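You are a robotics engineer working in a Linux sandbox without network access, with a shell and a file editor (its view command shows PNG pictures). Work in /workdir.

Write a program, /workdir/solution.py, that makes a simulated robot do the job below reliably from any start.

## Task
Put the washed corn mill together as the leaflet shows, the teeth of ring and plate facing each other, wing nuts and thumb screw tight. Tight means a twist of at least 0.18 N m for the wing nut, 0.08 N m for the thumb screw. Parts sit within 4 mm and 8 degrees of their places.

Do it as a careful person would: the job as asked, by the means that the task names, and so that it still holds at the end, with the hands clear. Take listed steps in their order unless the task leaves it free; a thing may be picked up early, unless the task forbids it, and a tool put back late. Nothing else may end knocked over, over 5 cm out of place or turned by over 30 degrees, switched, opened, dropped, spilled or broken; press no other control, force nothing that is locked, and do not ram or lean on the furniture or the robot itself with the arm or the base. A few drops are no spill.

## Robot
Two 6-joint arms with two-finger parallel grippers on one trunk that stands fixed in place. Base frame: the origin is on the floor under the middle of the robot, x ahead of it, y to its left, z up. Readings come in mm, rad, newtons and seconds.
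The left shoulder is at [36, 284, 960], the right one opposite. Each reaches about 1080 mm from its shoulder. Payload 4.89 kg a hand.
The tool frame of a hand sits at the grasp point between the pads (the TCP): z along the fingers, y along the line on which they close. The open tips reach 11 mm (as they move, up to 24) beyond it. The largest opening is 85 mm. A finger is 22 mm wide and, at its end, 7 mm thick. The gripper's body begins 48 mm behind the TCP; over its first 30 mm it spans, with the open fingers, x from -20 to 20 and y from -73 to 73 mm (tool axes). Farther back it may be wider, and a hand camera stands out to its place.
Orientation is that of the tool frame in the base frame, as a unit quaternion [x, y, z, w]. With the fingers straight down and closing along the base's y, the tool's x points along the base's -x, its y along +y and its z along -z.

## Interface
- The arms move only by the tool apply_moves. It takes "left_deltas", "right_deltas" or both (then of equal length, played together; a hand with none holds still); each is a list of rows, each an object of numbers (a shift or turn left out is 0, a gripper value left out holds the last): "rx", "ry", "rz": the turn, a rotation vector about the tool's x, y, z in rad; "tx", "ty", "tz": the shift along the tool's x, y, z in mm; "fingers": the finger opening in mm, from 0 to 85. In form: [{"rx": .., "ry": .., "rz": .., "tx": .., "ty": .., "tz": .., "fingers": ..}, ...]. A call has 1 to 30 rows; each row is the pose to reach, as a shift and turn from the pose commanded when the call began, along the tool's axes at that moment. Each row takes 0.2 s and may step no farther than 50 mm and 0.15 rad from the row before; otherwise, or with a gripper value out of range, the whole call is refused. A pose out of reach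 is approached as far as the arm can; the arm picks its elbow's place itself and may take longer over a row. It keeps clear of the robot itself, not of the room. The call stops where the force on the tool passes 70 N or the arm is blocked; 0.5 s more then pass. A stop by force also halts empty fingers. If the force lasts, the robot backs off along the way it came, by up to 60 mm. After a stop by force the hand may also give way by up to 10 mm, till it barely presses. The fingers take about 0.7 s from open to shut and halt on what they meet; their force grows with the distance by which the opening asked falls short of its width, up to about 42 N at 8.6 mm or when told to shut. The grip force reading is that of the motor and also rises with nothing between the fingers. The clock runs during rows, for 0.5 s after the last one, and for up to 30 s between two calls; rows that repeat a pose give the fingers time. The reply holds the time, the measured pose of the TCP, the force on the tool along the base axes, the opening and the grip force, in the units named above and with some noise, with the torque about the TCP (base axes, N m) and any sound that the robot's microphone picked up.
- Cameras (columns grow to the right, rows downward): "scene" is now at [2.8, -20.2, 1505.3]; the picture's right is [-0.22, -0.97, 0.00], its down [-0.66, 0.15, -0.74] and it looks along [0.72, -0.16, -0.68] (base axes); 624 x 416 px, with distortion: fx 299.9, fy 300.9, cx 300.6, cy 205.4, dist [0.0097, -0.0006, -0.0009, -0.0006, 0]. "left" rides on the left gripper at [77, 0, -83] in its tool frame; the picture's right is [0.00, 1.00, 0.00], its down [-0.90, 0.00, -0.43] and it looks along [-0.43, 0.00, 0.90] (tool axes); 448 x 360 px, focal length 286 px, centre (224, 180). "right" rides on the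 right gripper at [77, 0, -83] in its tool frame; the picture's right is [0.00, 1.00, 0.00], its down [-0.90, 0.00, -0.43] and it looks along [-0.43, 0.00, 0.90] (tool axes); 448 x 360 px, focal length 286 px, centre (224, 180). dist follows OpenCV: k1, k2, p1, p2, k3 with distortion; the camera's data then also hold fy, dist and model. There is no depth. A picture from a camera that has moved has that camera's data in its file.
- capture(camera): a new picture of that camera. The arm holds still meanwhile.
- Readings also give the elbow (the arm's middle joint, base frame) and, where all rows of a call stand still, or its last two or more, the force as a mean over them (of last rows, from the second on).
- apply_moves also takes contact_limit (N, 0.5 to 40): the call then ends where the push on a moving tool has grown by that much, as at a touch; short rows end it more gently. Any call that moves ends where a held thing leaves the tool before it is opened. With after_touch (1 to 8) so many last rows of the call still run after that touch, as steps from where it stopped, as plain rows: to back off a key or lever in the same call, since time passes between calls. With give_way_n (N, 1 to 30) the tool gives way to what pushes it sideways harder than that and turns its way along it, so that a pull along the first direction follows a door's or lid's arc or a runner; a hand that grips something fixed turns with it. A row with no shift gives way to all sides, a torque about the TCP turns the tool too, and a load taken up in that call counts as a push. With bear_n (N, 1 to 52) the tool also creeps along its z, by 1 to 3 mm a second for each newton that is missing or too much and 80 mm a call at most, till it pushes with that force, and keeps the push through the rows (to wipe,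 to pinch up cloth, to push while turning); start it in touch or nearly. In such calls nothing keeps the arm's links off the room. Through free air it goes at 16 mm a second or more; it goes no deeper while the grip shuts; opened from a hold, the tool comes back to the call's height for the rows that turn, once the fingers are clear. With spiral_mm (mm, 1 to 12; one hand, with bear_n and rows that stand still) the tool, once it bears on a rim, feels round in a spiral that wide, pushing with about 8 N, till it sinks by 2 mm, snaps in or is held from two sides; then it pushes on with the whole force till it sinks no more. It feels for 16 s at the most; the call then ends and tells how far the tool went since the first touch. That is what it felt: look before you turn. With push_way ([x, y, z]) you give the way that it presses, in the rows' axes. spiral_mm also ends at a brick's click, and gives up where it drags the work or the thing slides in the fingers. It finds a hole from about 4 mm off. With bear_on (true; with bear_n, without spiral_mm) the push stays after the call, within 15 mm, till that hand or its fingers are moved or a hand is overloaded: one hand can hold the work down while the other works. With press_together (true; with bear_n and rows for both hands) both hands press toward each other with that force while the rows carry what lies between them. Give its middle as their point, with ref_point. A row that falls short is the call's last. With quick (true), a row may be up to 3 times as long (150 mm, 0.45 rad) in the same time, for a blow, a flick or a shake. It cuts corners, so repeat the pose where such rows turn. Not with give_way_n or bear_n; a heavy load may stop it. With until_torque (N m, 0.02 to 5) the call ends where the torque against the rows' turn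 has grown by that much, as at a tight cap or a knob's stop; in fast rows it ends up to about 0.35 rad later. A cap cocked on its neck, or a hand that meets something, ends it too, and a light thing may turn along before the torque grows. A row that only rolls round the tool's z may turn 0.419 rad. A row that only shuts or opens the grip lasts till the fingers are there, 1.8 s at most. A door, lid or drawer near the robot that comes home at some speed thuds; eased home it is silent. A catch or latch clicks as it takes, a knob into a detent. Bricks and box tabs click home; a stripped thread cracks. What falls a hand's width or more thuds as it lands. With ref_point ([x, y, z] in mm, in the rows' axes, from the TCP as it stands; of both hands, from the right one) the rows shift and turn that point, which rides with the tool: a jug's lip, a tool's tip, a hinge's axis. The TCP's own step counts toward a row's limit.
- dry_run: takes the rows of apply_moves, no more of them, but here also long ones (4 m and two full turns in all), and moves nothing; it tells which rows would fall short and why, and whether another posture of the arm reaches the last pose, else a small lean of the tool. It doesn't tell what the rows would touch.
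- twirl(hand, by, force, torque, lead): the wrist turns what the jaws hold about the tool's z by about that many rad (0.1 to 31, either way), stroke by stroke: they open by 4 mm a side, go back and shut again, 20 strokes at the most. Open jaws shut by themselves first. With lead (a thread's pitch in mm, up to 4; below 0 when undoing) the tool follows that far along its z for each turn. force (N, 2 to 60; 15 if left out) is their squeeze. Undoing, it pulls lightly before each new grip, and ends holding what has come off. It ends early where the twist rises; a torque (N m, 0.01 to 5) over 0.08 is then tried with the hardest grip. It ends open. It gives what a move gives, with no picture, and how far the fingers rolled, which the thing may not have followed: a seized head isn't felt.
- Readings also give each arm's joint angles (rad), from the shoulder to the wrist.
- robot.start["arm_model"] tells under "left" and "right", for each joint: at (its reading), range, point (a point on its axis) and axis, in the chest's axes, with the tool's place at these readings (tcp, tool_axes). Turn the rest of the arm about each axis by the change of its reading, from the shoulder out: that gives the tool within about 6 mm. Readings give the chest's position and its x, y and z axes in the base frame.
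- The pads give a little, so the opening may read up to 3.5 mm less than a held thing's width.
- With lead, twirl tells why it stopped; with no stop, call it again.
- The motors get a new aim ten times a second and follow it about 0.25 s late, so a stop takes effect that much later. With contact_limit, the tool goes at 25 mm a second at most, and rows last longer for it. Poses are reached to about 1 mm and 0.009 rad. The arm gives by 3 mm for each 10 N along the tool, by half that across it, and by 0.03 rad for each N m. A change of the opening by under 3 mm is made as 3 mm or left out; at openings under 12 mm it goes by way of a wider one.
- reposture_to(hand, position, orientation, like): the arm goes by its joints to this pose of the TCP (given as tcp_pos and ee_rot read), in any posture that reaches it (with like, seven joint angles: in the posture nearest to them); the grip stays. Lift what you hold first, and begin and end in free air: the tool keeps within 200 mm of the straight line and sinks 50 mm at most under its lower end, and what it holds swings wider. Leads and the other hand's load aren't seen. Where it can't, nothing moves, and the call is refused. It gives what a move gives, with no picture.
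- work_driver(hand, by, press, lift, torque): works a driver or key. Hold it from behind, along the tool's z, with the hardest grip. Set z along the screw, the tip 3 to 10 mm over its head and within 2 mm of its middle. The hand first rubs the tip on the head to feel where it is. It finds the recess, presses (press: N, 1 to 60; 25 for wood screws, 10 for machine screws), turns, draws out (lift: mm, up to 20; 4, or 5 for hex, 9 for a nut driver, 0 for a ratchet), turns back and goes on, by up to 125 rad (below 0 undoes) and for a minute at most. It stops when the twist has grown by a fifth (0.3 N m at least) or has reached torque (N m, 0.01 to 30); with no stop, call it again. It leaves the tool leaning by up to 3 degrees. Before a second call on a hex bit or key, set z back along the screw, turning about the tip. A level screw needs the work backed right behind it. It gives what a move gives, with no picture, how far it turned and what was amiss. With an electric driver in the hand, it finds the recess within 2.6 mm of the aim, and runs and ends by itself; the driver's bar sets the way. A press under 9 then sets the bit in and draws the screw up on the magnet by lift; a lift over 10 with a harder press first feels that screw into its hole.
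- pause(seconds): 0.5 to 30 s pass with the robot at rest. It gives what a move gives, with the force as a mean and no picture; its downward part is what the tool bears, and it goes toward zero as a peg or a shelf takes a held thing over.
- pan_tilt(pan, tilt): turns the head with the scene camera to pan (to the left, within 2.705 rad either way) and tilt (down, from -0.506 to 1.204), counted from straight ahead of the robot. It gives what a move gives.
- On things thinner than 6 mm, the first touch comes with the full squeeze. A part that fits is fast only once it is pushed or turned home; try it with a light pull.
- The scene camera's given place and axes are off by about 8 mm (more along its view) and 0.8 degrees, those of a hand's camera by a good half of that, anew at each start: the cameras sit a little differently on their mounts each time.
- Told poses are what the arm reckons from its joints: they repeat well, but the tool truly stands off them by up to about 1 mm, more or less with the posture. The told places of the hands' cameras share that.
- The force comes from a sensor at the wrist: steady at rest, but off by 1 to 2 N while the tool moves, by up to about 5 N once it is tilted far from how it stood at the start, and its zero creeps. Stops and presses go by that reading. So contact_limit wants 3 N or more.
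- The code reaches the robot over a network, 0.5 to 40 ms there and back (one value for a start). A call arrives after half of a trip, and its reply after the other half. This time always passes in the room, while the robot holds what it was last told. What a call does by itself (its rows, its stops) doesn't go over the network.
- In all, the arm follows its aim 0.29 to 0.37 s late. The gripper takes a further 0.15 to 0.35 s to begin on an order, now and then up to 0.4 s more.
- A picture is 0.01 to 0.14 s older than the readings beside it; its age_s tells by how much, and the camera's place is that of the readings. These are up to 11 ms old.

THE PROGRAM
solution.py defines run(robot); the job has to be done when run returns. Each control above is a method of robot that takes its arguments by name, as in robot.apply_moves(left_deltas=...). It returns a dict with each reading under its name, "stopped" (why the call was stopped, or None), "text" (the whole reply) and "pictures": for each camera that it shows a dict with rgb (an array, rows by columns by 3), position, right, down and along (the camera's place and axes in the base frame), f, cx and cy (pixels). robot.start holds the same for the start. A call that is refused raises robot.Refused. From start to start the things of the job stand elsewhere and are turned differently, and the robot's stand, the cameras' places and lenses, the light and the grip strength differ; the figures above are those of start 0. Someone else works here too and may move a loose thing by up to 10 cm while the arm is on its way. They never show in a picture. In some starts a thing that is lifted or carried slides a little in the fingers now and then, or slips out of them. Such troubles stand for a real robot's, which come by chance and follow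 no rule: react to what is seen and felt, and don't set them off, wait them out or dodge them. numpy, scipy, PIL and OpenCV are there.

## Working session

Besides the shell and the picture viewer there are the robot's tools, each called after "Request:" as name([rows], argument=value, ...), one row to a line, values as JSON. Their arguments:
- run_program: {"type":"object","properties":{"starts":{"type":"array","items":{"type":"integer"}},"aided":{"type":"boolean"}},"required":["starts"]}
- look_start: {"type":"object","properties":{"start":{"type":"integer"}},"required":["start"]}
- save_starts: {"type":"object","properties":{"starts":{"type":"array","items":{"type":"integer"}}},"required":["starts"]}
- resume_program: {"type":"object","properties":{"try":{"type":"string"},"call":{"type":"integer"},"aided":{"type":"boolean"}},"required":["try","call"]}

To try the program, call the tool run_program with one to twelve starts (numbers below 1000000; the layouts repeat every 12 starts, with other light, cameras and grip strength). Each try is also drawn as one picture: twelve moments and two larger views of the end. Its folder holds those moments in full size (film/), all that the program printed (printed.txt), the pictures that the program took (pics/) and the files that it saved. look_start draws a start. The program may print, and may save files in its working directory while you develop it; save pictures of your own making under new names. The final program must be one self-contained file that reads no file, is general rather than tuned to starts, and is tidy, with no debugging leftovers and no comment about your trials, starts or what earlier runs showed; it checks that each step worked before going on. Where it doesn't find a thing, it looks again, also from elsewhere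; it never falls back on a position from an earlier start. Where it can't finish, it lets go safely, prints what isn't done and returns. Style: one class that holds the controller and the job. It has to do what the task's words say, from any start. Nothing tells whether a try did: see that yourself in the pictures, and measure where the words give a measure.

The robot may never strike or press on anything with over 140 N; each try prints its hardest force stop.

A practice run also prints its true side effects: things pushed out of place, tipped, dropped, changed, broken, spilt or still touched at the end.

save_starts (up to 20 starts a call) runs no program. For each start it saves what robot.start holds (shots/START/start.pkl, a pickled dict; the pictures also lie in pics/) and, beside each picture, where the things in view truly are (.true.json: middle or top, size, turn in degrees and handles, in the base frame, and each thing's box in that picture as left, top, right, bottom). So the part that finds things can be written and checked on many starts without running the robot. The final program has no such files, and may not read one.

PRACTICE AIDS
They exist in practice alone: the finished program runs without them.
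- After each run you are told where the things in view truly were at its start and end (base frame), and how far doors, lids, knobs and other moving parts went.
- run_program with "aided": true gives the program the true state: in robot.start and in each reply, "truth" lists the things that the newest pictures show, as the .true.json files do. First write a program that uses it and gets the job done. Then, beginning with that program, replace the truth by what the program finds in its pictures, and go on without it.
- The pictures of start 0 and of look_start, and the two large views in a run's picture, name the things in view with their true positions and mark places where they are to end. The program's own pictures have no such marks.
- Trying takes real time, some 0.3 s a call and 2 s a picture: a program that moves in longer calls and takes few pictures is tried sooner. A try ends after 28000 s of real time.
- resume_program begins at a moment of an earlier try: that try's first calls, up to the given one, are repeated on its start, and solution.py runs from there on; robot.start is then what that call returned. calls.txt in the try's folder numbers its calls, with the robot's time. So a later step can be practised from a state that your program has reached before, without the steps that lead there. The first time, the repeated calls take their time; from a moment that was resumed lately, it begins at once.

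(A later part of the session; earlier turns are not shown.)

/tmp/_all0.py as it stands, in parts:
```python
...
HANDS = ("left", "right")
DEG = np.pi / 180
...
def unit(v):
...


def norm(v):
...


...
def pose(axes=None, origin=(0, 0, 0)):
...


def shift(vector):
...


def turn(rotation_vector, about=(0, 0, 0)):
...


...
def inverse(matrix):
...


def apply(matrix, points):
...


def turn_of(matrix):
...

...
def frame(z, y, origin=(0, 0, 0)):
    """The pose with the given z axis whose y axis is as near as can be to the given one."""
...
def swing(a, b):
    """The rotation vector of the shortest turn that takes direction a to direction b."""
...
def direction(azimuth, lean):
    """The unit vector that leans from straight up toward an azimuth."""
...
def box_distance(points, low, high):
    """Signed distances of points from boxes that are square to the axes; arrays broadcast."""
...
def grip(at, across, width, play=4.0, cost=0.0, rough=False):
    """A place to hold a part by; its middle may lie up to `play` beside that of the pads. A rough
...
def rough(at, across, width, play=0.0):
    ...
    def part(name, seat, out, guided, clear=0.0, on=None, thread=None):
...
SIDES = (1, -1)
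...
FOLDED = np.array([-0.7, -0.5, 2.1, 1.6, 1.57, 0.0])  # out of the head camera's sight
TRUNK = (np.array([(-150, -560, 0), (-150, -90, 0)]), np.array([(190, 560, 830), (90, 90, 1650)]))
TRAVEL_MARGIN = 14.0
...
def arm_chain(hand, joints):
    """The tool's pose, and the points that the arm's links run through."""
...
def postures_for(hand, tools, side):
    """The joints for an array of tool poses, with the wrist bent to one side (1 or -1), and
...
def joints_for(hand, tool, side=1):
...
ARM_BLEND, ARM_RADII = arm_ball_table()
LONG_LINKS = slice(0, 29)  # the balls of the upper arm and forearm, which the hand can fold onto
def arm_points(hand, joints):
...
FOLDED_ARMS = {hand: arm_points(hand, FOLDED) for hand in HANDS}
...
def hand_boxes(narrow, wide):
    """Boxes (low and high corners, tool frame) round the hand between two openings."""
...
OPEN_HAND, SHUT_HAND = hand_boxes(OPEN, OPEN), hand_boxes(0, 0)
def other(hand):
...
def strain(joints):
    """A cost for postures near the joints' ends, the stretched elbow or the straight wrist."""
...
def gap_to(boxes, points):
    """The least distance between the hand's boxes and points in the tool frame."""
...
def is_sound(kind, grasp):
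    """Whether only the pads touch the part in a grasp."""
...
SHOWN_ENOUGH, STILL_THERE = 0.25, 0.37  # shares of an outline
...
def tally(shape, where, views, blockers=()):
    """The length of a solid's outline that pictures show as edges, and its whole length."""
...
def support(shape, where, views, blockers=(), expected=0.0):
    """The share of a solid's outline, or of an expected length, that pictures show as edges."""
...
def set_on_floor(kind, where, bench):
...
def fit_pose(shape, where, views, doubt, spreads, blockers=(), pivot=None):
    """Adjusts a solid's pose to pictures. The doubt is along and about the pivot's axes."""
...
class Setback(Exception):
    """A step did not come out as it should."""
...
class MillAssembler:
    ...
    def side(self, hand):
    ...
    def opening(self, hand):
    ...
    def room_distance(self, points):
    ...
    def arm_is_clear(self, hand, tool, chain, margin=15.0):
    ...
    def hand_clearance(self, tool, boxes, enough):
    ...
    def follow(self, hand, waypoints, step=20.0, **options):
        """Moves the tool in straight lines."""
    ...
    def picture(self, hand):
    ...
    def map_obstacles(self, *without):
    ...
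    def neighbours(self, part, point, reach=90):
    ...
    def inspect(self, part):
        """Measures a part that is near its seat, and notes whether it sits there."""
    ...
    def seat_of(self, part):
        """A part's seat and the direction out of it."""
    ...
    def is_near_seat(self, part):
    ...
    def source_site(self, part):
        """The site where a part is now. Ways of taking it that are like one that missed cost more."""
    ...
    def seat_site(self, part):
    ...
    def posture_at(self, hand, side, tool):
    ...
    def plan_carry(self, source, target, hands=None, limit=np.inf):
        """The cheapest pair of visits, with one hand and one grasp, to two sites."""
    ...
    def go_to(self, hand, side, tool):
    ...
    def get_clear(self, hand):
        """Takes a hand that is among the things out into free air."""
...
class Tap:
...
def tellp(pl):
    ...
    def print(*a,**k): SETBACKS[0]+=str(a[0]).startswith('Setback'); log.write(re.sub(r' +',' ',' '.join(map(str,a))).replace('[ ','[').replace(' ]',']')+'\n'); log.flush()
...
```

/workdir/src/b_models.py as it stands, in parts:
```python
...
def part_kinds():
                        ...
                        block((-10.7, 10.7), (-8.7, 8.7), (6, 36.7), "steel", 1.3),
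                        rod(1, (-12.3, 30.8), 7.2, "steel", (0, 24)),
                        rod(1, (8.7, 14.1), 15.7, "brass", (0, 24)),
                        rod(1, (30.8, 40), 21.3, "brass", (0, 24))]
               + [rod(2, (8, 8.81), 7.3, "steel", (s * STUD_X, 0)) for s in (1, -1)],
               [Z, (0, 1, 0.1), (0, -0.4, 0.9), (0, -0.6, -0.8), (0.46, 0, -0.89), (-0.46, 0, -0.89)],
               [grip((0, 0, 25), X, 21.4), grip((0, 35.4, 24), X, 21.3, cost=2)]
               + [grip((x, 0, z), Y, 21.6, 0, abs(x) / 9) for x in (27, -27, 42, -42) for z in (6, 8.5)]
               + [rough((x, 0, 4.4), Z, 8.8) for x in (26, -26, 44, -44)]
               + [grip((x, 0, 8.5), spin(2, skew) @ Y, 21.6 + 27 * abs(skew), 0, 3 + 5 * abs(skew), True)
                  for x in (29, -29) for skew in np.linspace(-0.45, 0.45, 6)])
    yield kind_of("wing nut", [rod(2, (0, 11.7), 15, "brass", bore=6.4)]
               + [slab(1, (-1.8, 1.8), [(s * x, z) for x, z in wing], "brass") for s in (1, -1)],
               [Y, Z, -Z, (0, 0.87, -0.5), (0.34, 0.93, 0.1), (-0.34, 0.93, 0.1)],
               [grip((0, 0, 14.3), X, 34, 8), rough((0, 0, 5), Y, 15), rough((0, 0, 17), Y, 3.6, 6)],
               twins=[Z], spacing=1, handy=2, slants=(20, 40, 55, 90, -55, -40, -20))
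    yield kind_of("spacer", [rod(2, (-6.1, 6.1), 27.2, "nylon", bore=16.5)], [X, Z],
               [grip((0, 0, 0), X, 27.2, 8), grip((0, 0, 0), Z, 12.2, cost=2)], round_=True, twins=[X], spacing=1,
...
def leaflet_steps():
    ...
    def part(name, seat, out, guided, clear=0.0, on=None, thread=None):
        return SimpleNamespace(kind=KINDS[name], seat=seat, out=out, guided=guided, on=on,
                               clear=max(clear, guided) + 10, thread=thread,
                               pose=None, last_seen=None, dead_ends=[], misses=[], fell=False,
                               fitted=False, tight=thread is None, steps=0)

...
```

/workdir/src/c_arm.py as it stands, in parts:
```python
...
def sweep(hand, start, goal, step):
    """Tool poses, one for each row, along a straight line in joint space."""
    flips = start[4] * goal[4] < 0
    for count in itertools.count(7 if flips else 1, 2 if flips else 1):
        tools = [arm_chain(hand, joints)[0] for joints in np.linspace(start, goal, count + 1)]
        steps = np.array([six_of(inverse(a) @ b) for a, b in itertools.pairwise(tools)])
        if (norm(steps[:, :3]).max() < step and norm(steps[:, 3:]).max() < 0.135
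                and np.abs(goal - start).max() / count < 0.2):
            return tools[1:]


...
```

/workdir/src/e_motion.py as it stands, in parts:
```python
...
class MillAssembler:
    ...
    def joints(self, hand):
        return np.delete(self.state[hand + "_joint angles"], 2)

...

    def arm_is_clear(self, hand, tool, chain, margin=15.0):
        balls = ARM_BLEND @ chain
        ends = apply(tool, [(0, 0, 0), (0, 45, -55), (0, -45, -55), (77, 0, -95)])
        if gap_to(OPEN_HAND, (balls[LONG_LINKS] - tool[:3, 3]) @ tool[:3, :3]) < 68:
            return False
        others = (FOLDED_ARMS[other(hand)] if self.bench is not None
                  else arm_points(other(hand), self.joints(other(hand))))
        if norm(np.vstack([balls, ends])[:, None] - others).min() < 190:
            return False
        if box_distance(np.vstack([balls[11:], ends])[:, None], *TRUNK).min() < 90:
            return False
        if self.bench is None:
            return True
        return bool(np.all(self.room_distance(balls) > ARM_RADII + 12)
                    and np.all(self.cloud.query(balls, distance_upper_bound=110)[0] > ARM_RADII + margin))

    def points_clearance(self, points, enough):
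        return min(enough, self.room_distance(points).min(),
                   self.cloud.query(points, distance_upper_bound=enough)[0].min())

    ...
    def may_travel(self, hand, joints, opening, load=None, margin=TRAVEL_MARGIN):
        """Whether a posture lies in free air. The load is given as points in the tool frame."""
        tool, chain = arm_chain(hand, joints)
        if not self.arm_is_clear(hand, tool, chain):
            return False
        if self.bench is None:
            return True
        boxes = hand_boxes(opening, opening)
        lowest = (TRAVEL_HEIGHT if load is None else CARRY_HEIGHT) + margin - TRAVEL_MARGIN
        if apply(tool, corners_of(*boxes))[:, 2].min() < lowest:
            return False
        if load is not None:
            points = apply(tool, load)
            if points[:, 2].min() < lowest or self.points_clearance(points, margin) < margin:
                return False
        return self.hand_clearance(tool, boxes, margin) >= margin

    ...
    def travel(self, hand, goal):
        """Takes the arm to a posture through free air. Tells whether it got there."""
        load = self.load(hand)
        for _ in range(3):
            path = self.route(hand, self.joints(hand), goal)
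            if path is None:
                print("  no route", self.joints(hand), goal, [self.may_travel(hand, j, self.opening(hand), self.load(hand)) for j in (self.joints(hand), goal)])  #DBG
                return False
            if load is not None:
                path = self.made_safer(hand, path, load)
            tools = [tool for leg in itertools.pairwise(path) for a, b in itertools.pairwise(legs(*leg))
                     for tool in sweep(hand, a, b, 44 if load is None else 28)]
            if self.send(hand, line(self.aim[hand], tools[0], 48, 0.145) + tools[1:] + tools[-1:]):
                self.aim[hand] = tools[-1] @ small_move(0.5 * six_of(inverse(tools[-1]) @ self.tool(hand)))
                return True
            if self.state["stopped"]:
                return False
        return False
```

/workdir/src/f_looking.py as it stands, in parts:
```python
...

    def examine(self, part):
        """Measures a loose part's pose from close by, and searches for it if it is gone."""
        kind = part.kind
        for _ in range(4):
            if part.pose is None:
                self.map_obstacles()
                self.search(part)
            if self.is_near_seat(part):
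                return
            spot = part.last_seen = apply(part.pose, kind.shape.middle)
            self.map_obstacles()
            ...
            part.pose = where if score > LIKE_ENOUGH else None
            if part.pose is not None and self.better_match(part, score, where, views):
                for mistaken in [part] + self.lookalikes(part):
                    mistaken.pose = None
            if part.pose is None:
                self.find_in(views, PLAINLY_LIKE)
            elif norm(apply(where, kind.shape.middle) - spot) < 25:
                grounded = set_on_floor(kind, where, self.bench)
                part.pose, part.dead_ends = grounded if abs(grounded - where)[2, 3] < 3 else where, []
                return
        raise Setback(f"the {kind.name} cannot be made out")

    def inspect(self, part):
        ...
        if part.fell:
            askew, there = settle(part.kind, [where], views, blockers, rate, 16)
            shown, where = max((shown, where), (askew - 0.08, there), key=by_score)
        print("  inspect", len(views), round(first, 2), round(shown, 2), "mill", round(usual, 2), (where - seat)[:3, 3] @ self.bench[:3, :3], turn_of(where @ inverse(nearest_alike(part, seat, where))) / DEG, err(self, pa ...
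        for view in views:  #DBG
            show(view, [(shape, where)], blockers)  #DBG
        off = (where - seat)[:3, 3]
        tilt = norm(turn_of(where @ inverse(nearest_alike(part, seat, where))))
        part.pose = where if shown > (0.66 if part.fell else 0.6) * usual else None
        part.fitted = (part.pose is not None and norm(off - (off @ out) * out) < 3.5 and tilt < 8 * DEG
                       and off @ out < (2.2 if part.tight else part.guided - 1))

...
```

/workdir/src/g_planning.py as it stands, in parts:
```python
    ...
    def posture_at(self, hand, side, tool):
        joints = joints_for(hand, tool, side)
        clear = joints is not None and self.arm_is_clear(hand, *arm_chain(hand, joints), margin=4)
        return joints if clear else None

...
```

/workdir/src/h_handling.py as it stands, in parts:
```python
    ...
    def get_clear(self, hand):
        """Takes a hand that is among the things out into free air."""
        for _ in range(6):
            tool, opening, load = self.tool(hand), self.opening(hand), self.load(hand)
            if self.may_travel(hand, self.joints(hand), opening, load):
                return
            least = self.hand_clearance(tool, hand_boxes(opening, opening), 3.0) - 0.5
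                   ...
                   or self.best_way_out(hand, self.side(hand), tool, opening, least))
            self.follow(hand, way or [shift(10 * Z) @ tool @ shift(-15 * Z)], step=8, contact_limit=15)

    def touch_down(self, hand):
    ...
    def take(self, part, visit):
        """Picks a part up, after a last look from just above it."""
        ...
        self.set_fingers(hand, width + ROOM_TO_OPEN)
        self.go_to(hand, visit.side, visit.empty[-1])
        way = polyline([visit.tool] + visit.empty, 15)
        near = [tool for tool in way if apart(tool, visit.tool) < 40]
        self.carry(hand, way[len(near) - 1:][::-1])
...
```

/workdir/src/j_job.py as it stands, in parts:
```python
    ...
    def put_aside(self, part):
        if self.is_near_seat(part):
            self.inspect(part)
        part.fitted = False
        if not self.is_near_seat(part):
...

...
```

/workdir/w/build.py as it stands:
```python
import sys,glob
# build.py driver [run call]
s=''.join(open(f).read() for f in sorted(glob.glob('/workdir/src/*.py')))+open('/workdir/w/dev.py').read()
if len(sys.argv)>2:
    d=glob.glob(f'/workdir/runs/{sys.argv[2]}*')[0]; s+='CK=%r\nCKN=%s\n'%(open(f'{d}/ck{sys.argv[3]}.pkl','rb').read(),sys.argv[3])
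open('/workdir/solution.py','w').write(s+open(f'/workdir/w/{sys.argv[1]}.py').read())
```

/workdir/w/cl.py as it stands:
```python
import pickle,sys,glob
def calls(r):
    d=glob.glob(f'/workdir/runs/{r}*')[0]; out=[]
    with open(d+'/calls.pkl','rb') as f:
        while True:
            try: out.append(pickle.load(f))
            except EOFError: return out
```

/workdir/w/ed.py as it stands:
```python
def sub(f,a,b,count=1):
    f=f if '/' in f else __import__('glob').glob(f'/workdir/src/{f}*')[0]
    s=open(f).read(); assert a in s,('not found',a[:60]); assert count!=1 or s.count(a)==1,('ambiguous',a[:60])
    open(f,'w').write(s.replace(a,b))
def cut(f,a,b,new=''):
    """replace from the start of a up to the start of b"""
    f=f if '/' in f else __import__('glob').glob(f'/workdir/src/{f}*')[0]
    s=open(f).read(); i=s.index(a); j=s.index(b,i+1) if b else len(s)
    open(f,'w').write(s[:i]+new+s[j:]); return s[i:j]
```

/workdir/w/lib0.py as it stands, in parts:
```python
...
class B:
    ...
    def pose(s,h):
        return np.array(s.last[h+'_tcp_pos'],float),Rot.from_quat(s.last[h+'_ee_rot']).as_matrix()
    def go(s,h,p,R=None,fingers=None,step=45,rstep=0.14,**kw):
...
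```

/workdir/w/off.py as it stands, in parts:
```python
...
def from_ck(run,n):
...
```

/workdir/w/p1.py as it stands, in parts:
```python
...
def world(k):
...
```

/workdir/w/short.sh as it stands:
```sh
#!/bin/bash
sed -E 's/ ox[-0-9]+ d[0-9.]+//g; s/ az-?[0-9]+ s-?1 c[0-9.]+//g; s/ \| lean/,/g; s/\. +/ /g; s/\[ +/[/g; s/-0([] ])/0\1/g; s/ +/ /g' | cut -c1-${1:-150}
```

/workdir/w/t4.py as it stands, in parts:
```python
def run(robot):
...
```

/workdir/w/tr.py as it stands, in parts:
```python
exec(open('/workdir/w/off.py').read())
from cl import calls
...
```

```bash
cd /workdir; export OMP_NUM_THREADS=1; grep -n "arm_is_clear" src/*.py w/*.py | cut -c1-120; cat > /tmp/e2.py <<'E'
exec(open('/workdir/w/ed.py').read())
cut('e_','    def arm_is_clear(','    def points_clearance','''    def arm_leeway(self, hand, tool, chain, margin=15.0):
        """How much nearer an arm may come to the robot, the room or the things."""
        balls = ARM_BLEND @ chain
        ends = apply(tool, [(0, 0, 0), (0, 45, -55), (0, -45, -55), (77, 0, -95)])
        others = (FOLDED_ARMS[other(hand)] if self.bench is not None
                  else arm_points(other(hand), self.joints(other(hand))))
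        leeway = min(gap_to(OPEN_HAND, (balls[LONG_LINKS] - tool[:3, 3]) @ tool[:3, :3]) - 68,
                     norm(np.vstack([balls, ends])[:, None] - others).min() - 190,
                     box_distance(np.vstack([balls[11:], ends])[:, None], *TRUNK).min() - 90)
        if self.bench is None:
            return leeway
        return min(leeway, np.min(self.room_distance(balls) - ARM_RADII) - 12,
                   np.min(self.cloud.query(balls, distance_upper_bound=110)[0] - ARM_RADII) - margin)

''')
sub('e_','if not self.arm_is_clear(hand, tool, chain):','if self.arm_leeway(hand, tool, chain) < margin - TRAVEL_MARGIN:')
sub('g_','self.arm_is_clear(hand, *arm_chain(hand, joints), margin=4)','self.arm_leeway(hand, *arm_chain(hand, joints), margin=4) > 0')
sub('h_','''            self.follow(hand, way or [shift(10 * Z) @ tool @ shift(-15 * Z)], step=8, contact_limit=15)
''','''            self.follow(hand, way or [self.eased(hand)], step=8, contact_limit=15)

    def eased(self, hand):
        """The tool pose, a short step away, that gains arm and hand the most room."""
        tool, boxes = self.tool(hand), hand_boxes(self.opening(hand), self.opening(hand))

        def room(there):
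            joints = postures_for(hand, there, self.side(hand))[0]
            return (3 * min(self.arm_leeway(hand, *arm_chain(hand, joints)), 8) - strain(joints)
                    + self.hand_clearance(there, boxes, 20) + 0.3 * (there - tool)[:3, 3] @ (Z - tool[:3, 2]))

        return max((shift(12 * unit(way)) @ tool for way in itertools.product((-1, 0, 1), repeat=3)), key=room)
''')
sub('c_','''"""Tool poses, one for each row, along a straight line in joint space."""''','''"""Tool poses, one for each row, along a straight line in joint space. The last one comes twice,
    so that the arm does not cut the corner there."""''')
sub('c_','            return tools[1:]\n','            return tools[1:] + tools[-1:]\n')
sub('e_','+ tools[1:] + tools[-1:]):','+ tools[1:]):')
# neighbours
sub('b_','pose=None, last_seen=None,','pose=None, last_seen=None, examined_at=-np.inf,')
sub('f_','''    def examine(self, part):
        """Measures a loose part's pose from close by, and searches for it if it is gone."""
''','''    def loose_parts(self, but):
        return [part for part in self.parts if part is not but and not part.fitted and part.pose is not None]

    def check_neighbours(self, part, views):
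        """Makes sure that the other loose parts in some pictures are still where they were."""
        for loose in self.loose_parts(part):
            shape = loose.kind.shape
            blockers = self.neighbours(loose, apply(loose.pose, shape.middle), 150)
            if self.state["clock"] > loose.examined_at + 120 and tally(shape, loose.pose, views, blockers)[1] > 80:
                seen = fit_pose(shape, loose.pose, views, (2, 2, 1, 0.01, 0.01, 0.03), (3, 2, 1.2, 0.8), blockers)
                if support(shape, seen, views, blockers) < 0.9 * STILL_THERE:
                    print("  doubt", loose.kind.name, len(views), np.array(tally(shape, seen, views, blockers)))  #DBG
                    self.doubted.append(loose)
        if self.doubted:
            raise Setback(f"the {self.doubted[0].kind.name} is no longer where it was")

    def examine(self, part):
        """Measures a loose part's pose from close by, and searches for it if it is gone. Gives the
        pictures."""
''')
sub('f_','''            if self.is_near_seat(part):
                return
''','''            if self.is_near_seat(part):
                return []
''')
sub('f_','''< 3 else where, []
                return
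''','''< 3 else where, []
                part.examined_at = self.state["clock"]
                return views
''')
sub('f_','''        part.pose = where if shown > (0.66''','''        part.examined_at = self.state["clock"]
        part.pose = where if shown > (0.66''')
sub('h_','''        self.go_to(hand, visit.side, visit.empty[-1])
''','''        self.go_to(hand, visit.side, visit.empty[-1])
        self.check_places(self.loose_parts(), [self.picture(hand)])
''')
E
sed -n 1,200p src/j_job.py | sed -n 1,95p
```

```text
src/e_motion.py:60:    def arm_is_clear(self, hand, tool, chain, margin=15.0):
src/e_motion.py:102:        if not self.arm_is_clear(hand, tool, chain):
src/g_planning.py:66:        clear = joints is not None and self.arm_is_clear(hand, *arm_chain(hand, joints), margin=4)
w/old_solution.py:966:    def arm_is_clear(self, hand, tool, chain):
w/old_solution.py:1004:        if not self.arm_is_clear(hand, tool, chain):

    # -------------------------------------------------------------------------------- the job

    def bring(self, part, aside=False):
        """Takes a part to its seat, or else to a place on the table from where it can go there.
        Where no hand can get at it, it makes room."""
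        self.map_obstacles(part)
        plan, to_seat = self.plan_move(part, aside)
        if plan is None or len(part.misses) > 3 and part.steps % 4 == 0:
            hindrance = None if aside or plan else self.hindrance(part)
            if hindrance is None:
                self.push_aside(part)
            else:
                self.put_aside(hindrance)
            return
        for visit in (plan.take, plan.put):
            self.find_ways(visit, self.best_way_out)
        try:
            self.take(part, plan.take)
            if to_seat:
                self.put(plan.put)
            else:
                self.lay_down(plan.put)
        except Setback as setback:
            distrust(part.kind, plan.take.grasp, 0.15 if isinstance(setback, Slip) or part.misses else 1.5)
            raise

    def put_aside(self, part):
        if self.is_near_seat(part):
            self.inspect(part)
        part.fitted = False
        if not self.is_near_seat(part):
            self.examine(part)
        self.bring(part, aside=True)
        self.examine(part)

    def in_the_way(self, part):
        """The loose parts that lie close to a part's way into its seat."""
        way = cKDTree(self.sweep_of(part))
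        return [loose for loose in self.parts
                if loose is not part and not loose.fitted and loose.pose is not None
                and way.query(apply(loose.pose, loose.kind.coarse))[0].min() < 45]

    def recover(self):
        """Gets the hands into free air, and lays down what they hold."""
        for hand in self.hands:
            self.get_clear(hand)
        self.check_hold()
        if self.hold is None:
            return
        hold = self.hold
        grasp = SimpleNamespace(held=hold.held, tool=inverse(hold.held), grip=hold.grasp.grip, sound=True, cost=0)
        kind = with_grasps(SimpleNamespace(**vars(hold.part.kind)), [grasp])
        leans = [0 * Z] + [0.6 * direction(azimuth * DEG, np.pi / 2) for azimuth in range(0, 360, 90)]
        stops = self.stopovers(kind, [grasp.tool[:3, :3] @ unit(lean - Z) for lean in leans])
        for stop in sorted(stops, key=lambda stop: stop.cost + stop.least[HANDS.index(hold.hand), 0]):
            site = stop.make()
            plan = self.plan_carry(site, site, [hold.hand])
            if plan is not None:
                self.lay_down(plan.put)
                return
        raise Setback(f"there is nowhere to lay the {kind.name} down")

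    def advance(self, part):
        """Looks at a part and does the next thing that it needs."""
        if self.is_near_seat(part):
            self.inspect(part)
        if part.fitted:
            if not part.tight:
                self.tighten(part)
                self.doubted.append(part)
            return
        for loose in self.in_the_way(part):
            self.put_aside(loose)
        if not self.is_near_seat(part):
            self.examine(part)
            if self.is_near_seat(part):
                return
        self.bring(part)

    def undone(self):
        return [part for part in self.parts if not (part.fitted and part.tight)]

    def work(self):
        """Goes through the leaflet. A part is left behind only when it is seen to be in place."""
        while self.doubted or self.undone():
            part = (self.doubted or self.undone())[0]
            part.steps += 1
            step_begins(self, part)  #DBG
            if part.steps > PATIENCE:
                raise Setback(f"the {part.kind.name} could not be fitted")
            try:
                self.recover()
                if self.doubted:
                    self.inspect(self.doubted.pop(0))
```

```bash
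cd /workdir; export OMP_NUM_THREADS=1; python - <<'E'
s=open('/tmp/e2.py').read().split('# neighbours')[0]
s+='''
sub('b_','pose=None, last_seen=None,','pose=None, last_seen=None, doubted_at=-np.inf,')
sub('b_',' dead_ends=[], misses=[], fell=False,\\n                               fitted',' dead_ends=[], misses=[],\\n                               fell=False, fitted')
sub('f_',"""    def examine(self, part):
""",\'\'\'    def loose_parts(self, but=None):
        return [part for part in self.parts if part is not but and not part.fitted and part.pose is not None]

    def seems_gone(self, part, views):
        """Whether pictures show the place of a part, but not the part."""
        shape = part.kind.shape
        blockers = self.neighbours(part, apply(part.pose, shape.middle), 150)
        if tally(shape, part.pose, views, blockers)[1] < 80:
            return False
        seen = fit_pose(shape, part.pose, views, (2, 2, 1, 0.01, 0.01, 0.03), (3, 2, 1.2, 0.8), blockers)
        print("  still", part.kind.name, len(views), round(support(shape, seen, views, blockers), 2)) if support(shape, seen, views, blockers) < 0.42 else 0  #DBG
        return support(shape, seen, views, blockers) < 0.9 * STILL_THERE

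    def check_places(self, parts, views):
        """Makes sure that nobody has moved any of some parts. A doubt isn't raised twice in a row."""
        now = self.state["clock"]
        gone = [part for part in parts if now > part.doubted_at + 240 and self.seems_gone(part, views)]
        for part in gone:
            part.doubted_at = now
            self.doubted.append(part)
        if gone:
            raise Mishap(f"the {gone[0].kind.name} seems to have been moved")

    def examine(self, part):
\'\'\')
sub('f_',"""< 3 else where, []
                return
""","""< 3 else where, []
                self.check_places(self.loose_parts(but=part), views)
                return
""")
sub('f_',"""    def likely_poses(""",\'\'\'    def locate(self, part):
        if self.is_near_seat(part):
            self.inspect(part)
        if not self.is_near_seat(part):
            self.examine(part)

    def likely_poses(\'\'\')
sub('h_',"""        self.go_to(hand, visit.side, visit.empty[-1])
""","""        self.go_to(hand, visit.side, visit.empty[-1])
        self.check_places(self.loose_parts(), [self.picture(hand)])
""")
sub('j_',"""        if self.is_near_seat(part):
            self.inspect(part)
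        part.fitted = False
        if not self.is_near_seat(part):
            self.examine(part)
""","""        self.locate(part)
        part.fitted = False
""")
sub('j_',"""[loose for loose in self.parts
                if loose is not part and not loose.fitted and loose.pose is not None
                and way""","""[loose for loose in self.loose_parts(but=part)
                if way""")
sub('g_',"""loose) for loose in self.parts
                if loose is not part and not loose.fitted and loose.pose is not None]""","""loose)
                for loose in self.loose_parts(but=part)]""")
sub('j_','self.inspect(self.doubted.pop(0))','self.locate(self.doubted.pop(0))')
sub('e_','A part has slipped in the fingers, or out of them.','A part has slipped or was moved, through no fault of the plan.')
for f in 'ehj': sub(f+'_','Slip','Mishap',0)
'''
exec(s)
E
python w/build.py t4; python w/chk.py; cat > /tmp/d7.py <<'E'
exec(open('/workdir/w/off.py').read())
from cl import calls
for run,ck,ns in(('033_103',522,(514,518,530)),('033_102',959,(952,956,966))):
    m=from_ck(run,ck); C={c['n']:c for c in calls(run.replace('_','_start'))}; h='right'
    def follow(hand,way,**o):
        for t in way:
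            j=postures_for(h,t,m.side(h))[0]; m.state[h+'_tcp_pos']=t[:3,3]; m.state[h+'_ee_rot']=Rotation.from_matrix(t[:3,:3]).as_quat(); m.state[h+'_joint angles']=np.insert(j,2,0)
            print('   ',len(way),apply(inverse(m.bench),t[:3,3]).round(),'%.1f'%m.arm_leeway(h,*arm_chain(h,j)))
    m.follow=follow
    for n in ns:
        m.state=dict(C[n]['state']); print(run,n,'%.1f'%m.arm_leeway(h,*arm_chain(h,m.joints(h)))); m.get_clear(h)
print([m.arm_leeway(h,*arm_chain(h,FOLDED)) for h in HANDS])
E
python /tmp/d7.py
```

```text
undefined {'CKN'} unused ['true_world']
033_103 514 -0.5
    1 [  -8. -388.  194.] 8.5
033_103 518 -10.7
    1 [ -17. -384.  201.] 0.7
033_103 530 -13.4
    1 [ -80. -355.  210.] -2.4
    1 [ -87. -348.  203.] 8.1
033_102 952 -0.2
    1 [-148. -442.  214.] 7.5
033_102 956 -16.9
    1 [-144. -426.  239.] -7.9
    1 [-153. -426.  231.] 1.8
033_102 966 -17.7
    1 [-182. -406.  256.] -6.1
    1 [-189. -399.  249.] 2.9
[np.float64(77.5134927843005), np.float64(77.5134927843005)]
```

```bash
cd /workdir; export OMP_NUM_THREADS=1; (timeout 570 python w/p4.py 0,2,3,4,5,6 2>&1 | cut -c1-250 > /tmp/pa.txt) & (timeout 570 python w/p4.py 7,8,9,10,11 2>&1 | cut -c1-250 > /tmp/pb.txt); wait; cat /tmp/pa.txt /tmp/pb.txt | sed -E 's/ az-?[0-9]+ s-?1//g; s/ ox-?[0-9]+//g' | cut -c1-200
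```

```text
0 2 plate VIA l 8.6 w58 d2.5 | lean21 c1.4 | lean70 c6.0 up[-0.3 -1.   0. ] >> l 2.3 w24 d11.0 | lean14 c6.0 | lean21 c5.1 9s
0 5 wing  VIA r 4.1 w34 d4.5 | lean10 c2.3 | lean10 c3.5 up[0. 1. 0.] >> r 6.7 w34 d4.5 | lean65 c4.4 | lean24 c2.2 9s
0 6 wing  VIA l 9.8 w20 d7.0 | lean19 c3.8 | lean19 c1.9 up[0. 1. 0.] >> l 5.2 w34 d7.0 | lean55 c2.5 | lean35 c6.0 13s
0 7 space VIA r 9.6 w28 d4.5 | lean28 c3.9 | lean19 c6.0 up[-0.  1. -0.] >> r 3.3 w27 d7.0 | lean4 c5.0 | lean4 c2.8 14s
0 8 crank aside lid r 1.0 w23 d11.0 | lean9 c6.0 | lean9 c6.0 >> r 2.1 w26 d11.0 | lean11 c5.3 | lean11 c2.7 8s
0 9 thumb VIA r 5.1 w23 d2.5 | lean0 c3.8 | lean3 c2.8 up[ 0.   1.  -0.2] >> r 7.2 w23 d4.5 | lean63 c2.1 | lean40 c5.0 7s
0 12 cup l 8.7 w60 d7.0 | lean68 c6.0 | lean70 c1.6 7s
2 5 wing  VIA r 3.2 w34 d4.5 | lean6 c3.5 | lean4 c3.5 up[ 0. -1.  0.] >> r 8.5 w34 d4.5 | lean59 c1.4 | lean29 c1.5 16s
2 6 wing  VIA r 9.4 w20 d4.5 | lean20 c3.0 | lean19 c3.0 up[0. 1. 0.] >> r 5.7 w34 d4.5 | lean45 c3.7 | lean44 c4.8 10s
2 8 crank aside lid r 1.0 w23 d11.0 | lean8 c6.0 | lean9 c6.0 >> r 1.5 w26 d11.0 | lean1 c4.8 | lean0 c6.0 7s
2 9 thumb VIA r 6.2 w23 d2.5 | lean6 c2.4 | lean8 c1.9 up[ 0.   1.  -0.2] >> r 7.6 w23 d4.5 | lean53 c1.7 | lean49 c4.3 5s
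2 12 cup r 8.8 w60 d7.0 | lean69 c6.0 | lean69 c1.6 5s
3 0 auger VIA l 2.2 w14 d7.0 | lean6 c3.1 | lean14 c6.0 up[0. 1. 0.] >> l 2.1 w14 d11.0 | lean0 c4.8 | lean30 c3.0 2s
3 6 wing  VIA l 9.6 w35 d4.5 | lean10 c2.2 | lean10 c3.5 up[0. 1. 0.] >> l 5.2 w34 d7.0 | lean55 c2.5 | lean34 c6.0 8s
3 8 crank aside lid r 1.1 w23 d11.0 | lean10 c6.0 | lean9 c6.0 >> r 1.5 w26 d11.0 | lean8 c5.5 | lean10 c5.8 6s
3 12 cup l 8.8 w60 d7.0 | lean75 c6.0 | lean74 c3.4 5s
4 6 wing  VIA l 9.2 w35 d4.5 | lean9 c3.3 | lean9 c3.5 up[ 0. -1.  0.] >> l 5.2 w34 d7.0 | lean59 c2.9 | lean30 c6.0 6s
4 8 crank aside hopper l 0.9 w4 d11.0 | lean0 c6.0 | lean0 c6.0 >> aside lid l 0.9 w23 d11.0 | lean1 c6.0 | lean0 c6.0 >> l 1.3 w26 d11.0 | lean0 c5.7 | lean0 c6.0 12s
4 12 cup l 11.3 w60 d2.5 | lean73 c6.0 | lean75 c1.9 5s
5 2 plate VIA r 2.4 w24 d4.5 | lean10 c6.0 | lean9 c6.0 up[0. 0. 1.] >> l 4.4 w24 d7.0 | lean44 c5.9 | lean44 c5.2 6s
5 6 wing  VIA l 10.0 w30 d7.0 | lean0 c3.9 | lean0 c2.0 up[0. 1. 0.] >> r 5.2 w34 d7.0 | lean55 c2.5 | lean34 c6.0 9s
5 7 space aside crank r 4.4 w26 d11.0 | lean13 c4.4 | lean73 c5.8 >> r 5.8 w27 d4.5 | lean18 c2.0 | lean9 c2.2 14s
5 9 thumb r 9.7 w23 d2.5 | lean59 c1.5 | lean49 c5.0 4s
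5 12 cup r 8.6 w60 d7.0 | lean74 c6.0 | lean74 c3.4 6s
6 5 wing  aside crank r 4.1 w26 d11.0 | lean11 c5.7 | lean70 c6.0 >> VIA r 10.3 w20 d4.5 | lean29 c2.4 | lean30 c2.4 up[0. 1. 0.] >> r 6.7 w34 d4.5 | lean65 c4.4 | lean24 c2.2 2
6 6 wing  VIA r 3.2 w34 d4.5 | lean6 c3.6 | lean4 c3.5 up[0. 1. 0.] >> r 5.2 w34 d7.0 | lean55 c2.5 | lean34 c6.0 8s
6 8 crank aside lid r 0.9 w23 d11.0 | lean0 c6.0 | lean0 c6.0 >> r 2.8 w26 d11.0 | lean50 c6.0 | lean19 c5.6 6s
6 12 cup r 8.8 w60 d7.0 | lean70 c6.0 | lean69 c1.6 7s
7 5 wing  VIA r 3.3 w34 d4.5 | lean4 c4.0 | lean4 c4.0 up[0. 1. 0.] >> r 6.7 w34 d4.5 | lean64 c4.4 | lean25 c2.2 12s
7 6 wing  VIA l 5.0 w34 d4.5 | lean30 c3.4 | lean30 c3.6 up[0. 1. 0.] >> l 5.3 w34 d7.0 | lean49 c2.2 | lean40 c6.0 7s
7 8 crank aside lid r 2.0 w23 d11.0 | lean30 c4.8 | lean29 c6.0 >> r 2.1 w26 d11.0 | lean11 c5.5 | lean11 c2.7 9s
7 12 cup r 8.6 w60 d7.0 | lean75 c6.0 | lean75 c3.4 9s
8 2 plate VIA l 3.6 w58 d11.0 | lean54 c3.7 | lean35 c6.0 up[0. 1. 0.] >> l 2.3 w24 d11.0 | lean14 c6.0 | lean21 c5.1 8s
8 4 yoke VIA l 15.2 w33 d2.5 | lean29 c0.7 | lean29 c0.8 up[0. 0. 1.] >> l 1.2 w21 d11.0 | lean15 c6.0 | lean15 c6.0 5s
8 5 wing  VIA r 9.8 w30 d4.5 | lean10 c3.3 | lean9 c3.3 up[ 0. -1.  0.] >> l 7.3 w34 d4.5 | lean59 c1.4 | lean30 c2.2 10s
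8 8 crank aside lid l 1.7 w23 d11.0 | lean29 c6.0 | lean29 c6.0 >> r 2.1 w26 d11.0 | lean11 c5.6 | lean10 c2.7 7s
8 9 thumb l 8.8 w23 d4.5 | lean54 c0.8 | lean49 c4.3 4s
8 12 cup r 8.6 w60 d7.0 | lean75 c6.0 | lean74 c3.4 7s
9 5 wing  VIA r 6.4 w34 d2.5 | lean23 c1.7 | lean9 c3.8 up[ 0. -1.  0.] >> r 7.8 w34 d4.5 | lean59 c1.4 | lean30 c1.5 8s
9 6 wing  VIA r 11.1 w30 d7.0 | lean0 c4.1 | lean0 c2.0 up[0. 1. 0.] >> r 5.2 w34 d7.0 | lean59 c2.9 | lean30 c6.0 9s
9 9 thumb r 8.6 w23 d4.5 | lean50 c0.8 | lean50 c4.3 4s
9 12 cup r 8.7 w60 d7.0 | lean76 c5.6 | lean75 c3.4 7s
10 2 plate VIA r 2.2 w24 d4.5 | lean5 c6.0 | lean4 c6.0 up[0. 0. 1.] >> l 4.4 w24 d7.0 | lean45 c6.0 | lean45 c5.2 5s
10 5 wing  VIA l 3.1 w34 d4.5 | lean5 c3.6 | lean4 c3.6 up[0. 1. 0.] >> r 7.1 w34 d4.5 | lean65 c4.4 | lean24 c2.2 9s
10 8 crank aside lid r 1.0 w23 d11.0 | lean5 c5.6 | lean4 c6.0 >> r 1.4 w26 d11.0 | lean8 c6.0 | lean10 c5.8 6s
10 9 thumb VIA r 5.1 w23 d2.5 | lean0 c3.8 | lean3 c2.9 up[ 0.   1.  -0.2] >> r 7.5 w23 d4.5 | lean53 c1.7 | lean49 c4.3 5s
10 12 cup r 8.5 w60 d7.0 | lean74 c5.4 | lean74 c3.4 6s
11 2 plate VIA r 2.5 w24 d4.5 | lean16 c6.0 | lean15 c5.8 up[0. 0. 1.] >> l 4.4 w24 d7.0 | lean45 c5.9 | lean45 c5.2 7s
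11 3 colla r 8.5 w21 d2.5 | lean26 c0.8 | lean28 c3.1 10s
11 4 yoke VIA l 1.0 w21 d11.0 | lean10 c6.0 | lean10 c6.0 up[0. 0. 1.] >> r 1.1 w21 d11.0 | lean10 c6.0 | lean9 c6.0 4s
11 5 wing  VIA l 9.5 w20 d4.5 | lean19 c2.9 | lean19 c3.0 up[ 0. -1.  0.] >> r 7.4 w34 d4.5 | lean65 c4.4 | lean24 c2.2 11s
11 6 wing  VIA r 8.7 w20 d4.5 | lean9 c3.6 | lean9 c3.7 up[0. 1. 0.] >> r 5.2 w34 d7.0 | lean55 c2.5 | lean34 c6.0 8s
11 8 crank aside lid r 1.3 w23 d11.0 | lean20 c6.0 | lean20 c6.0 >> r 1.5 w26 d11.0 | lean8 c5.2 | lean10 c5.8 7s
11 9 thumb VIA r 5.1 w23 d2.5 | lean0 c3.7 | lean3 c2.8 up[ 0.   1.  -0.2] >> r 7.6 w23 d4.5 | lean53 c1.7 | lean49 c4.3 5s
11 12 cup r 8.9 w60 d7.0 | lean71 c6.0 | lean69 c1.6 6s
```

```bash
cd /workdir; export OMP_NUM_THREADS=1; python - <<'E'
exec(open('/workdir/w/ed.py').read())
sub('e_','< margin - TRAVEL_MARGIN:','< (margin - TRAVEL_MARGIN) / 2:')
E
python w/p4.py 4:12 v | tail -1 & cat > /tmp/d8.py <<'E'
exec(open('/workdir/w/off.py').read())
m=from_ck('033_104',214); p=m.parts[4]; kind=p.kind
p.pose=from_ck('033_104',200).parts[4].pose; p.pose=set_on_floor(kind,turn(swing(p.pose[:3,2],Z),p.pose[:3,3])@p.pose,m.bench)
m.map_obstacles(p); print(inverse(m.bench)@p.pose, inverse(m.room[0][5])[:3,3], turn_of(inverse(m.room[0][5]))/DEG)
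src=m.source_site(p); base=kind.costs.copy()
for i,g in enumerate(kind.grips):
    gs=np.array([gr.grip is g for gr in kind.grasps]); kind.costs[:]=np.inf; kind.costs[gs]=base[gs]
    e=gs[src.grasp_of]; reach=np.isfinite(m.source_site(p).costs[:,e]).any(axis=2).sum(axis=1)
    print(i,g.at,g.across.round(1),reach,tellp(m.plan_carry(src,src)))
E
python /tmp/d8.py | cut -c1-130; wait; python w/sv.py 033_start104 39,43,46 full 3
```

```text
[[ -0.95  -0.32   0.   151.64]
 [  0.32  -0.95  -0.    86.02]
 [  0.    -0.     1.    -0.  ]
 [  0.     0.     0.     1.  ]] [ 134. -318.    0.] [-3.29 26.79 13.74]
0 [ 0.  0. 25.] [1. 0. 0.] [0 0] NONE
1 [ 0.  35.4 24. ] [1. 0. 0.] [0 0] NONE
2 [27.  0.  6.] [0. 1. 0.] [0 0] NONE
3 [27.   0.   8.5] [0. 1. 0.] [2 0] NONE
4 [-27.   0.   6.] [0. 1. 0.] [0 0] NONE
5 [-27.    0.    8.5] [0. 1. 0.] [0 0] NONE
6 [42.  0.  6.] [0. 1. 0.] [0 0] NONE
7 [42.   0.   8.5] [0. 1. 0.] [4 0] NONE
8 [-42.   0.   6.] [0. 1. 0.] [0 0] NONE
9 [-42.    0.    8.5] [0. 1. 0.] [0 0] NONE
10 [26.   0.   4.4] [0. 0. 1.] [0 0] NONE
11 [-26.    0.    4.4] [0. 0. 1.] [0 0] NONE
12 [44.   0.   4.4] [0. 0. 1.] [0 0] NONE
13 [-44.    0.    4.4] [0. 0. 1.] [0 0] NONE
14 [29.   0.   8.5] [0.4 0.9 0. ] [2 0] l 14.9 w33 ox-0 d2.5 | lean29 az135 s1 c0.8 | lean29 az135 s1 c0.8
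15 [29.   0.   8.5] [0.3 1.  0. ] [2 0] NONE
16 [29.   0.   8.5] [0.1 1.  0. ] [2 0] NONE
17 [29.   0.   8.5] [-0.1  1.   0. ] [1 0] NONE
18 [29.   0.   8.5] [-0.3  1.   0. ] [2 0] NONE
19 [29.   0.   8.5] [-0.4  0.9  0. ] [2 0] NONE
20 [-29.    0.    8.5] [0.4 0.9 0. ] [0 0] NONE
21 [-29.    0.    8.5] [0.3 1.  0. ] [0 0] NONE
22 [-29.    0.    8.5] [0.1 1.  0. ] [0 0] NONE
23 [-29.    0.    8.5] [-0.1  1.   0. ] [0 0] NONE
24 [-29.    0.    8.5] [-0.3  1.   0. ] [0 0] NONE
25 [-29.    0.    8.5] [-0.4  0.9  0. ] [0 0] NONE
4 12 cup l 11.3 w60 ox-4 d2.5 | lean73 az59 s1 c6.0 | lean75 az164 s-1 c1.9 6s
```

View /workdir/w/a.png

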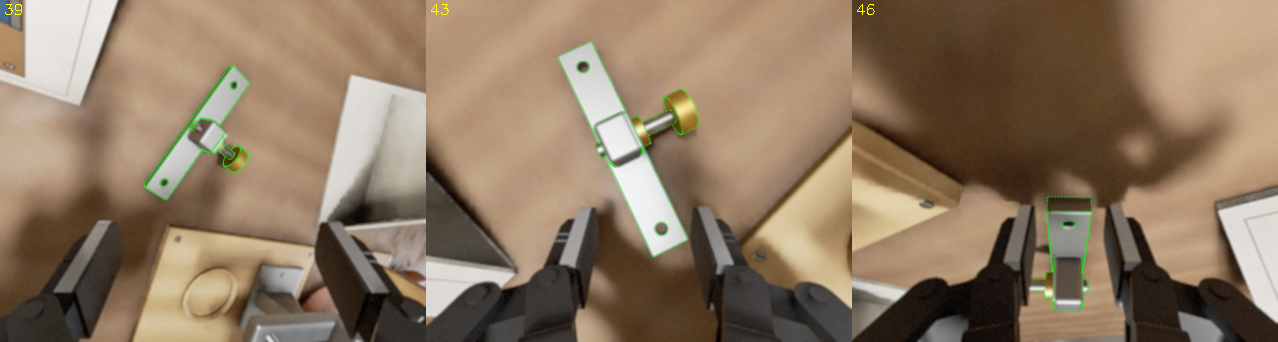

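```bash
cd /workdir; export OMP_NUM_THREADS=1; python - <<'E'
exec(open('/workdir/w/ed.py').read())
sub('b_','''               + [rough((x, 0, 4.4), Z, 8.8)''','''               + [grip((x, 0, 5.5), Y, 21.6, 8, 2 + abs(x) / 9, True) for x in (27, -27, 46, -46)]
               + [rough((x, 0, 4.4), Z, 8.8)''')
sub('b_','0, 3 + 5 * abs(skew), True)','0, 5 + 8 * abs(skew), True)')
E
python w/p4.py 8:4 v | tail -1 & cat > /tmp/d9.py <<'E'
exec(open('/workdir/w/p1.py').read().split("if __name__")[0])
m=world(4)
for p in m.parts[:12]: p.pose=m.seat_of(p)[0]; p.fitted=True
p=m.parts[12]; m.map_obstacles(p)
print(tellp(m.plan_carry(m.source_site(p),m.seat_site(p))))
old=m.arm_leeway
m.arm_leeway=lambda *a,**k:(lambda v:v if v<0 else 99)(old(*a,**k))
pl=m.plan_carry(m.source_site(p),m.seat_site(p)); print(tellp(pl))
for v in(pl.take,pl.put):
    for t in [v.tool]+v.loaded+v.empty:
        j=joints_for('left',t,v.side); tool,ch=arm_chain('left',j); b=ARM_BLEND@ch
        print(apply(inverse(m.bench),t[:3,3]).round(),j,round(old('left',tool,ch),1),round(gap_to(OPEN_HAND,(b[LONG_LINKS]-tool[:3,3])@tool[:3,:3])-68,1))
E
python /tmp/d9.py; wait; grep -A3 "examined cup" runs/033_start100/log.txt | cut -c1-160
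```

```text
l 11.3 w60 ox-4 d2.5 | lean73 az59 s1 c6.0 | lean75 az164 s-1 c1.9
l 7.7 w60 ox0 d7.0 | lean73 az59 s1 c6.0 | lean75 az-135 s-1 c3.4
[-109.  154.   37.] [-0.8   0.94  1.39  1.05  1.35  0.06] 1.4 95.6
[-111.  154.   55.] [-0.8   0.91  1.4   1.03  1.35  0.06] 10.9 95.6
[-111.  154.   55.] [-0.8   0.91  1.4   1.03  1.35  0.06] 10.9 95.6
[-111.  154.  175.] [-0.8   0.74  1.36  0.81  1.35  0.06] 46.4 93.9
[-109.  154.   37.] [-0.8   0.94  1.39  1.05  1.35  0.06] 1.4 95.6
[-109.  154.  173.] [-0.8   0.74  1.35  0.81  1.35  0.06] 45.7 94.0
[-12.  21.  46.] [-0.29  0.66  2.01  0.81 -2.05  0.14] 12.6 28.0
[-12.  21.  60.] [-0.29  0.63  2.01  0.77 -2.05  0.14] 26.1 28.0
[-89.  21.  81.] [-0.18  0.52  2.15  0.79 -2.15  0.18] 13.7 13.7
[-89.  21.  81.] [-0.18  0.52  2.15  0.79 -2.15  0.18] 13.7 13.7
[-142.   22.   62.] [-0.09  0.54  2.23  0.86 -2.24  0.21] 0.8 0.8
[-142.   22.  134.] [-0.09  0.35  2.21  0.65 -2.24  0.21] 0.8 0.8
8 4 yoke VIA l 18.5 w33 ox-0 d2.5 | lean29 az137 s1 c0.7 | lean29 az124 s1 c0.8 up[0. 0. 1.] >> l 1.2 w21 ox2 d11.0 | lean15 az-120 s1 c6.0 | lean15 az89 s1 c6.0 6s
examined cup 2 0.53 at [-119.5 150.3 16.6] up [-0. 0.01 1.]
 chain 1 l 8.4 w60 ox0 d7.0 | lean74 az90 s1 c6.0 | lean74 az-134 s-1 c2.0 [0, 1]
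 pre-grasp 0.46 0.44 [0.09 1.61 -0.35] [-0.08 -0.03 0.02] at [-118.3 151.4 17.4] up [0. 0.01 1.]
 at grasp [0.11 0.12 -0.16 0. -0. 0.] [0.5 2. -2.9]
```

```bash
cd /workdir; export OMP_NUM_THREADS=1; python - <<'E'
exec(open('/workdir/w/ed.py').read())
sub('e_','< (margin - TRAVEL_MARGIN) / 2:','< 0:')
E
cat >> /tmp/d8.py <<'E'
pt=apply(p.pose,(46,0,5))
for h in HANDS:
  print(h)
  for lean in(10,20,30,40,50,60,70):
    o=''
    for az in range(60,301,10):
        back=direction(az*DEG,lean*DEG); t=frame(-back,np.cross(back,Z),pt+20*back)
        ok=[(joints_for(h,t@turn(r*Z),s) is not None, m.posture_at(h,s,t@turn(r*Z)) is not None) for s in SIDES for r in(0,np.pi)]
        o+='#' if any(b for a,b in ok) else 'o' if any(a for a,b in ok) else '.'
    print(lean,o)
E
python /tmp/d8.py | cut -c1-130 | grep -v "0 0. NONE"
```

```text
[[ -0.95  -0.32   0.   151.64]
 [  0.32  -0.95  -0.    86.02]
 [  0.    -0.     1.    -0.  ]
 [  0.     0.     0.     1.  ]] [ 134. -318.    0.] [-3.29 26.79 13.74]
3 [27.   0.   8.5] [0. 1. 0.] [2 0] NONE
7 [42.   0.   8.5] [0. 1. 0.] [4 0] NONE
10 [27.   0.   5.5] [0. 1. 0.] [2 0] NONE
12 [46.   0.   5.5] [0. 1. 0.] [6 0] l 21.0 w21 ox-8 d2.5 | lean59 az161 s-1 c1.7 | lean59 az161 s-1 c1.7
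18 [29.   0.   8.5] [0.4 0.9 0. ] [2 0] l 18.2 w33 ox-0 d2.5 | lean29 az135 s1 c0.8 | lean29 az135 s1 c0.8
19 [29.   0.   8.5] [0.3 1.  0. ] [2 0] NONE
20 [29.   0.   8.5] [0.1 1.  0. ] [2 0] NONE
21 [29.   0.   8.5] [-0.1  1.   0. ] [1 0] NONE
22 [29.   0.   8.5] [-0.3  1.   0. ] [2 0] NONE
23 [29.   0.   8.5] [-0.4  0.9  0. ] [2 0] NONE
left
10 .........................
20 .......#####oo...........
30 .....#######oooo.........
40 ....#########ooo.........
50 ....####oooooooo.........
60 ....ooooo###oooo.........
70 ....oooo##ooooo..........
right
10 .........................
20 .........................
30 .........................
40 .............ooooo.......
50 ............ooooooo......
60 ............ooooooo......
70 .............ooooo.......
```

```bash
cd /workdir; export OMP_NUM_THREADS=1; head -5 /tmp/d8.py > /tmp/d10.py; cat >> /tmp/d10.py <<'E'
gs=np.array([gr.grip is kind.grips[12] or gr.grip is kind.grips[7] for gr in kind.grasps])
for e in np.nonzero(gs[src.grasp_of]&np.isfinite(src.costs[0]).any(axis=1))[0]:
  for si in (0,1):
    if not np.isfinite(src.costs[0,e,si]): continue
    g=kind.grasps[src.grasp_of[e]]; t=p.pose@g.tool; s=SIDES[si]
    j=joints_for('left',t,s); z=t[:3,2]
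    o=[]
    for dz in(0,9,18,40,70):
        jj=joints_for('left',shift(dz*Z)@t,s); o.append(None if jj is None else round(m.arm_leeway('left',*arm_chain('left',jj),margin=4)))
    print(g.grip.at[0],round(np.arccos(-z[2])/DEG),s,j,is_sound(kind,g),o,round(float(src.gaps[e]),1),round(m.hand_clearance(t,hand_boxes(21.6,31.6),6),1))
E
python /tmp/d10.py | tail -n +5| cut -c1-150
```

```text
42.0 20 1 [ 0.22  1.38  0.39  2.11  1.53 -0.1 ] True [10, 13, 16, 29, 52] 2.4 -3.6
42.0 20 1 [ 0.22  1.39  0.38  2.11  1.53 -0.1 ] True [9, 12, 15, 28, 50] 0.5 -1.8
42.0 25 1 [ 0.21  1.31  0.57  2.32  1.52 -0.1 ] True [11, 14, 17, 28, 50] 1.6 -3.1
42.0 30 1 [ 0.21  1.28  0.7   2.5   1.51 -0.1 ] True [13, 16, 21, 29, 49] 0.8 -0.3
46.0 60 -1 [ 0.2   1.4   0.32 -0.37 -1.46 -0.06] True [34, 32, 31, 31, 39] 1.7 1.7
46.0 60 -1 [ 0.2   1.42  0.29 -0.39 -1.46 -0.06] True [34, 32, 31, 31, 39] 0.7 0.7
46.0 20 1 [ 0.22  1.41  0.34  2.09  1.53 -0.1 ] True [9, 12, 16, 29, 51] 2.1 -2.2
46.0 20 1 [ 0.22  1.39  0.38  2.11  1.53 -0.1 ] True [10, 12, 16, 28, 51] 1.0 -2.2
46.0 30 1 [ 0.21  1.29  0.68  2.48  1.51 -0.1 ] True [12, 16, 19, 29, 48] 1.8 -1.1
46.0 40 1 [ 0.21  1.26  0.85  2.8   1.49 -0.09] True [21, 23, 25, 35, 49] 1.7 1.7
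```

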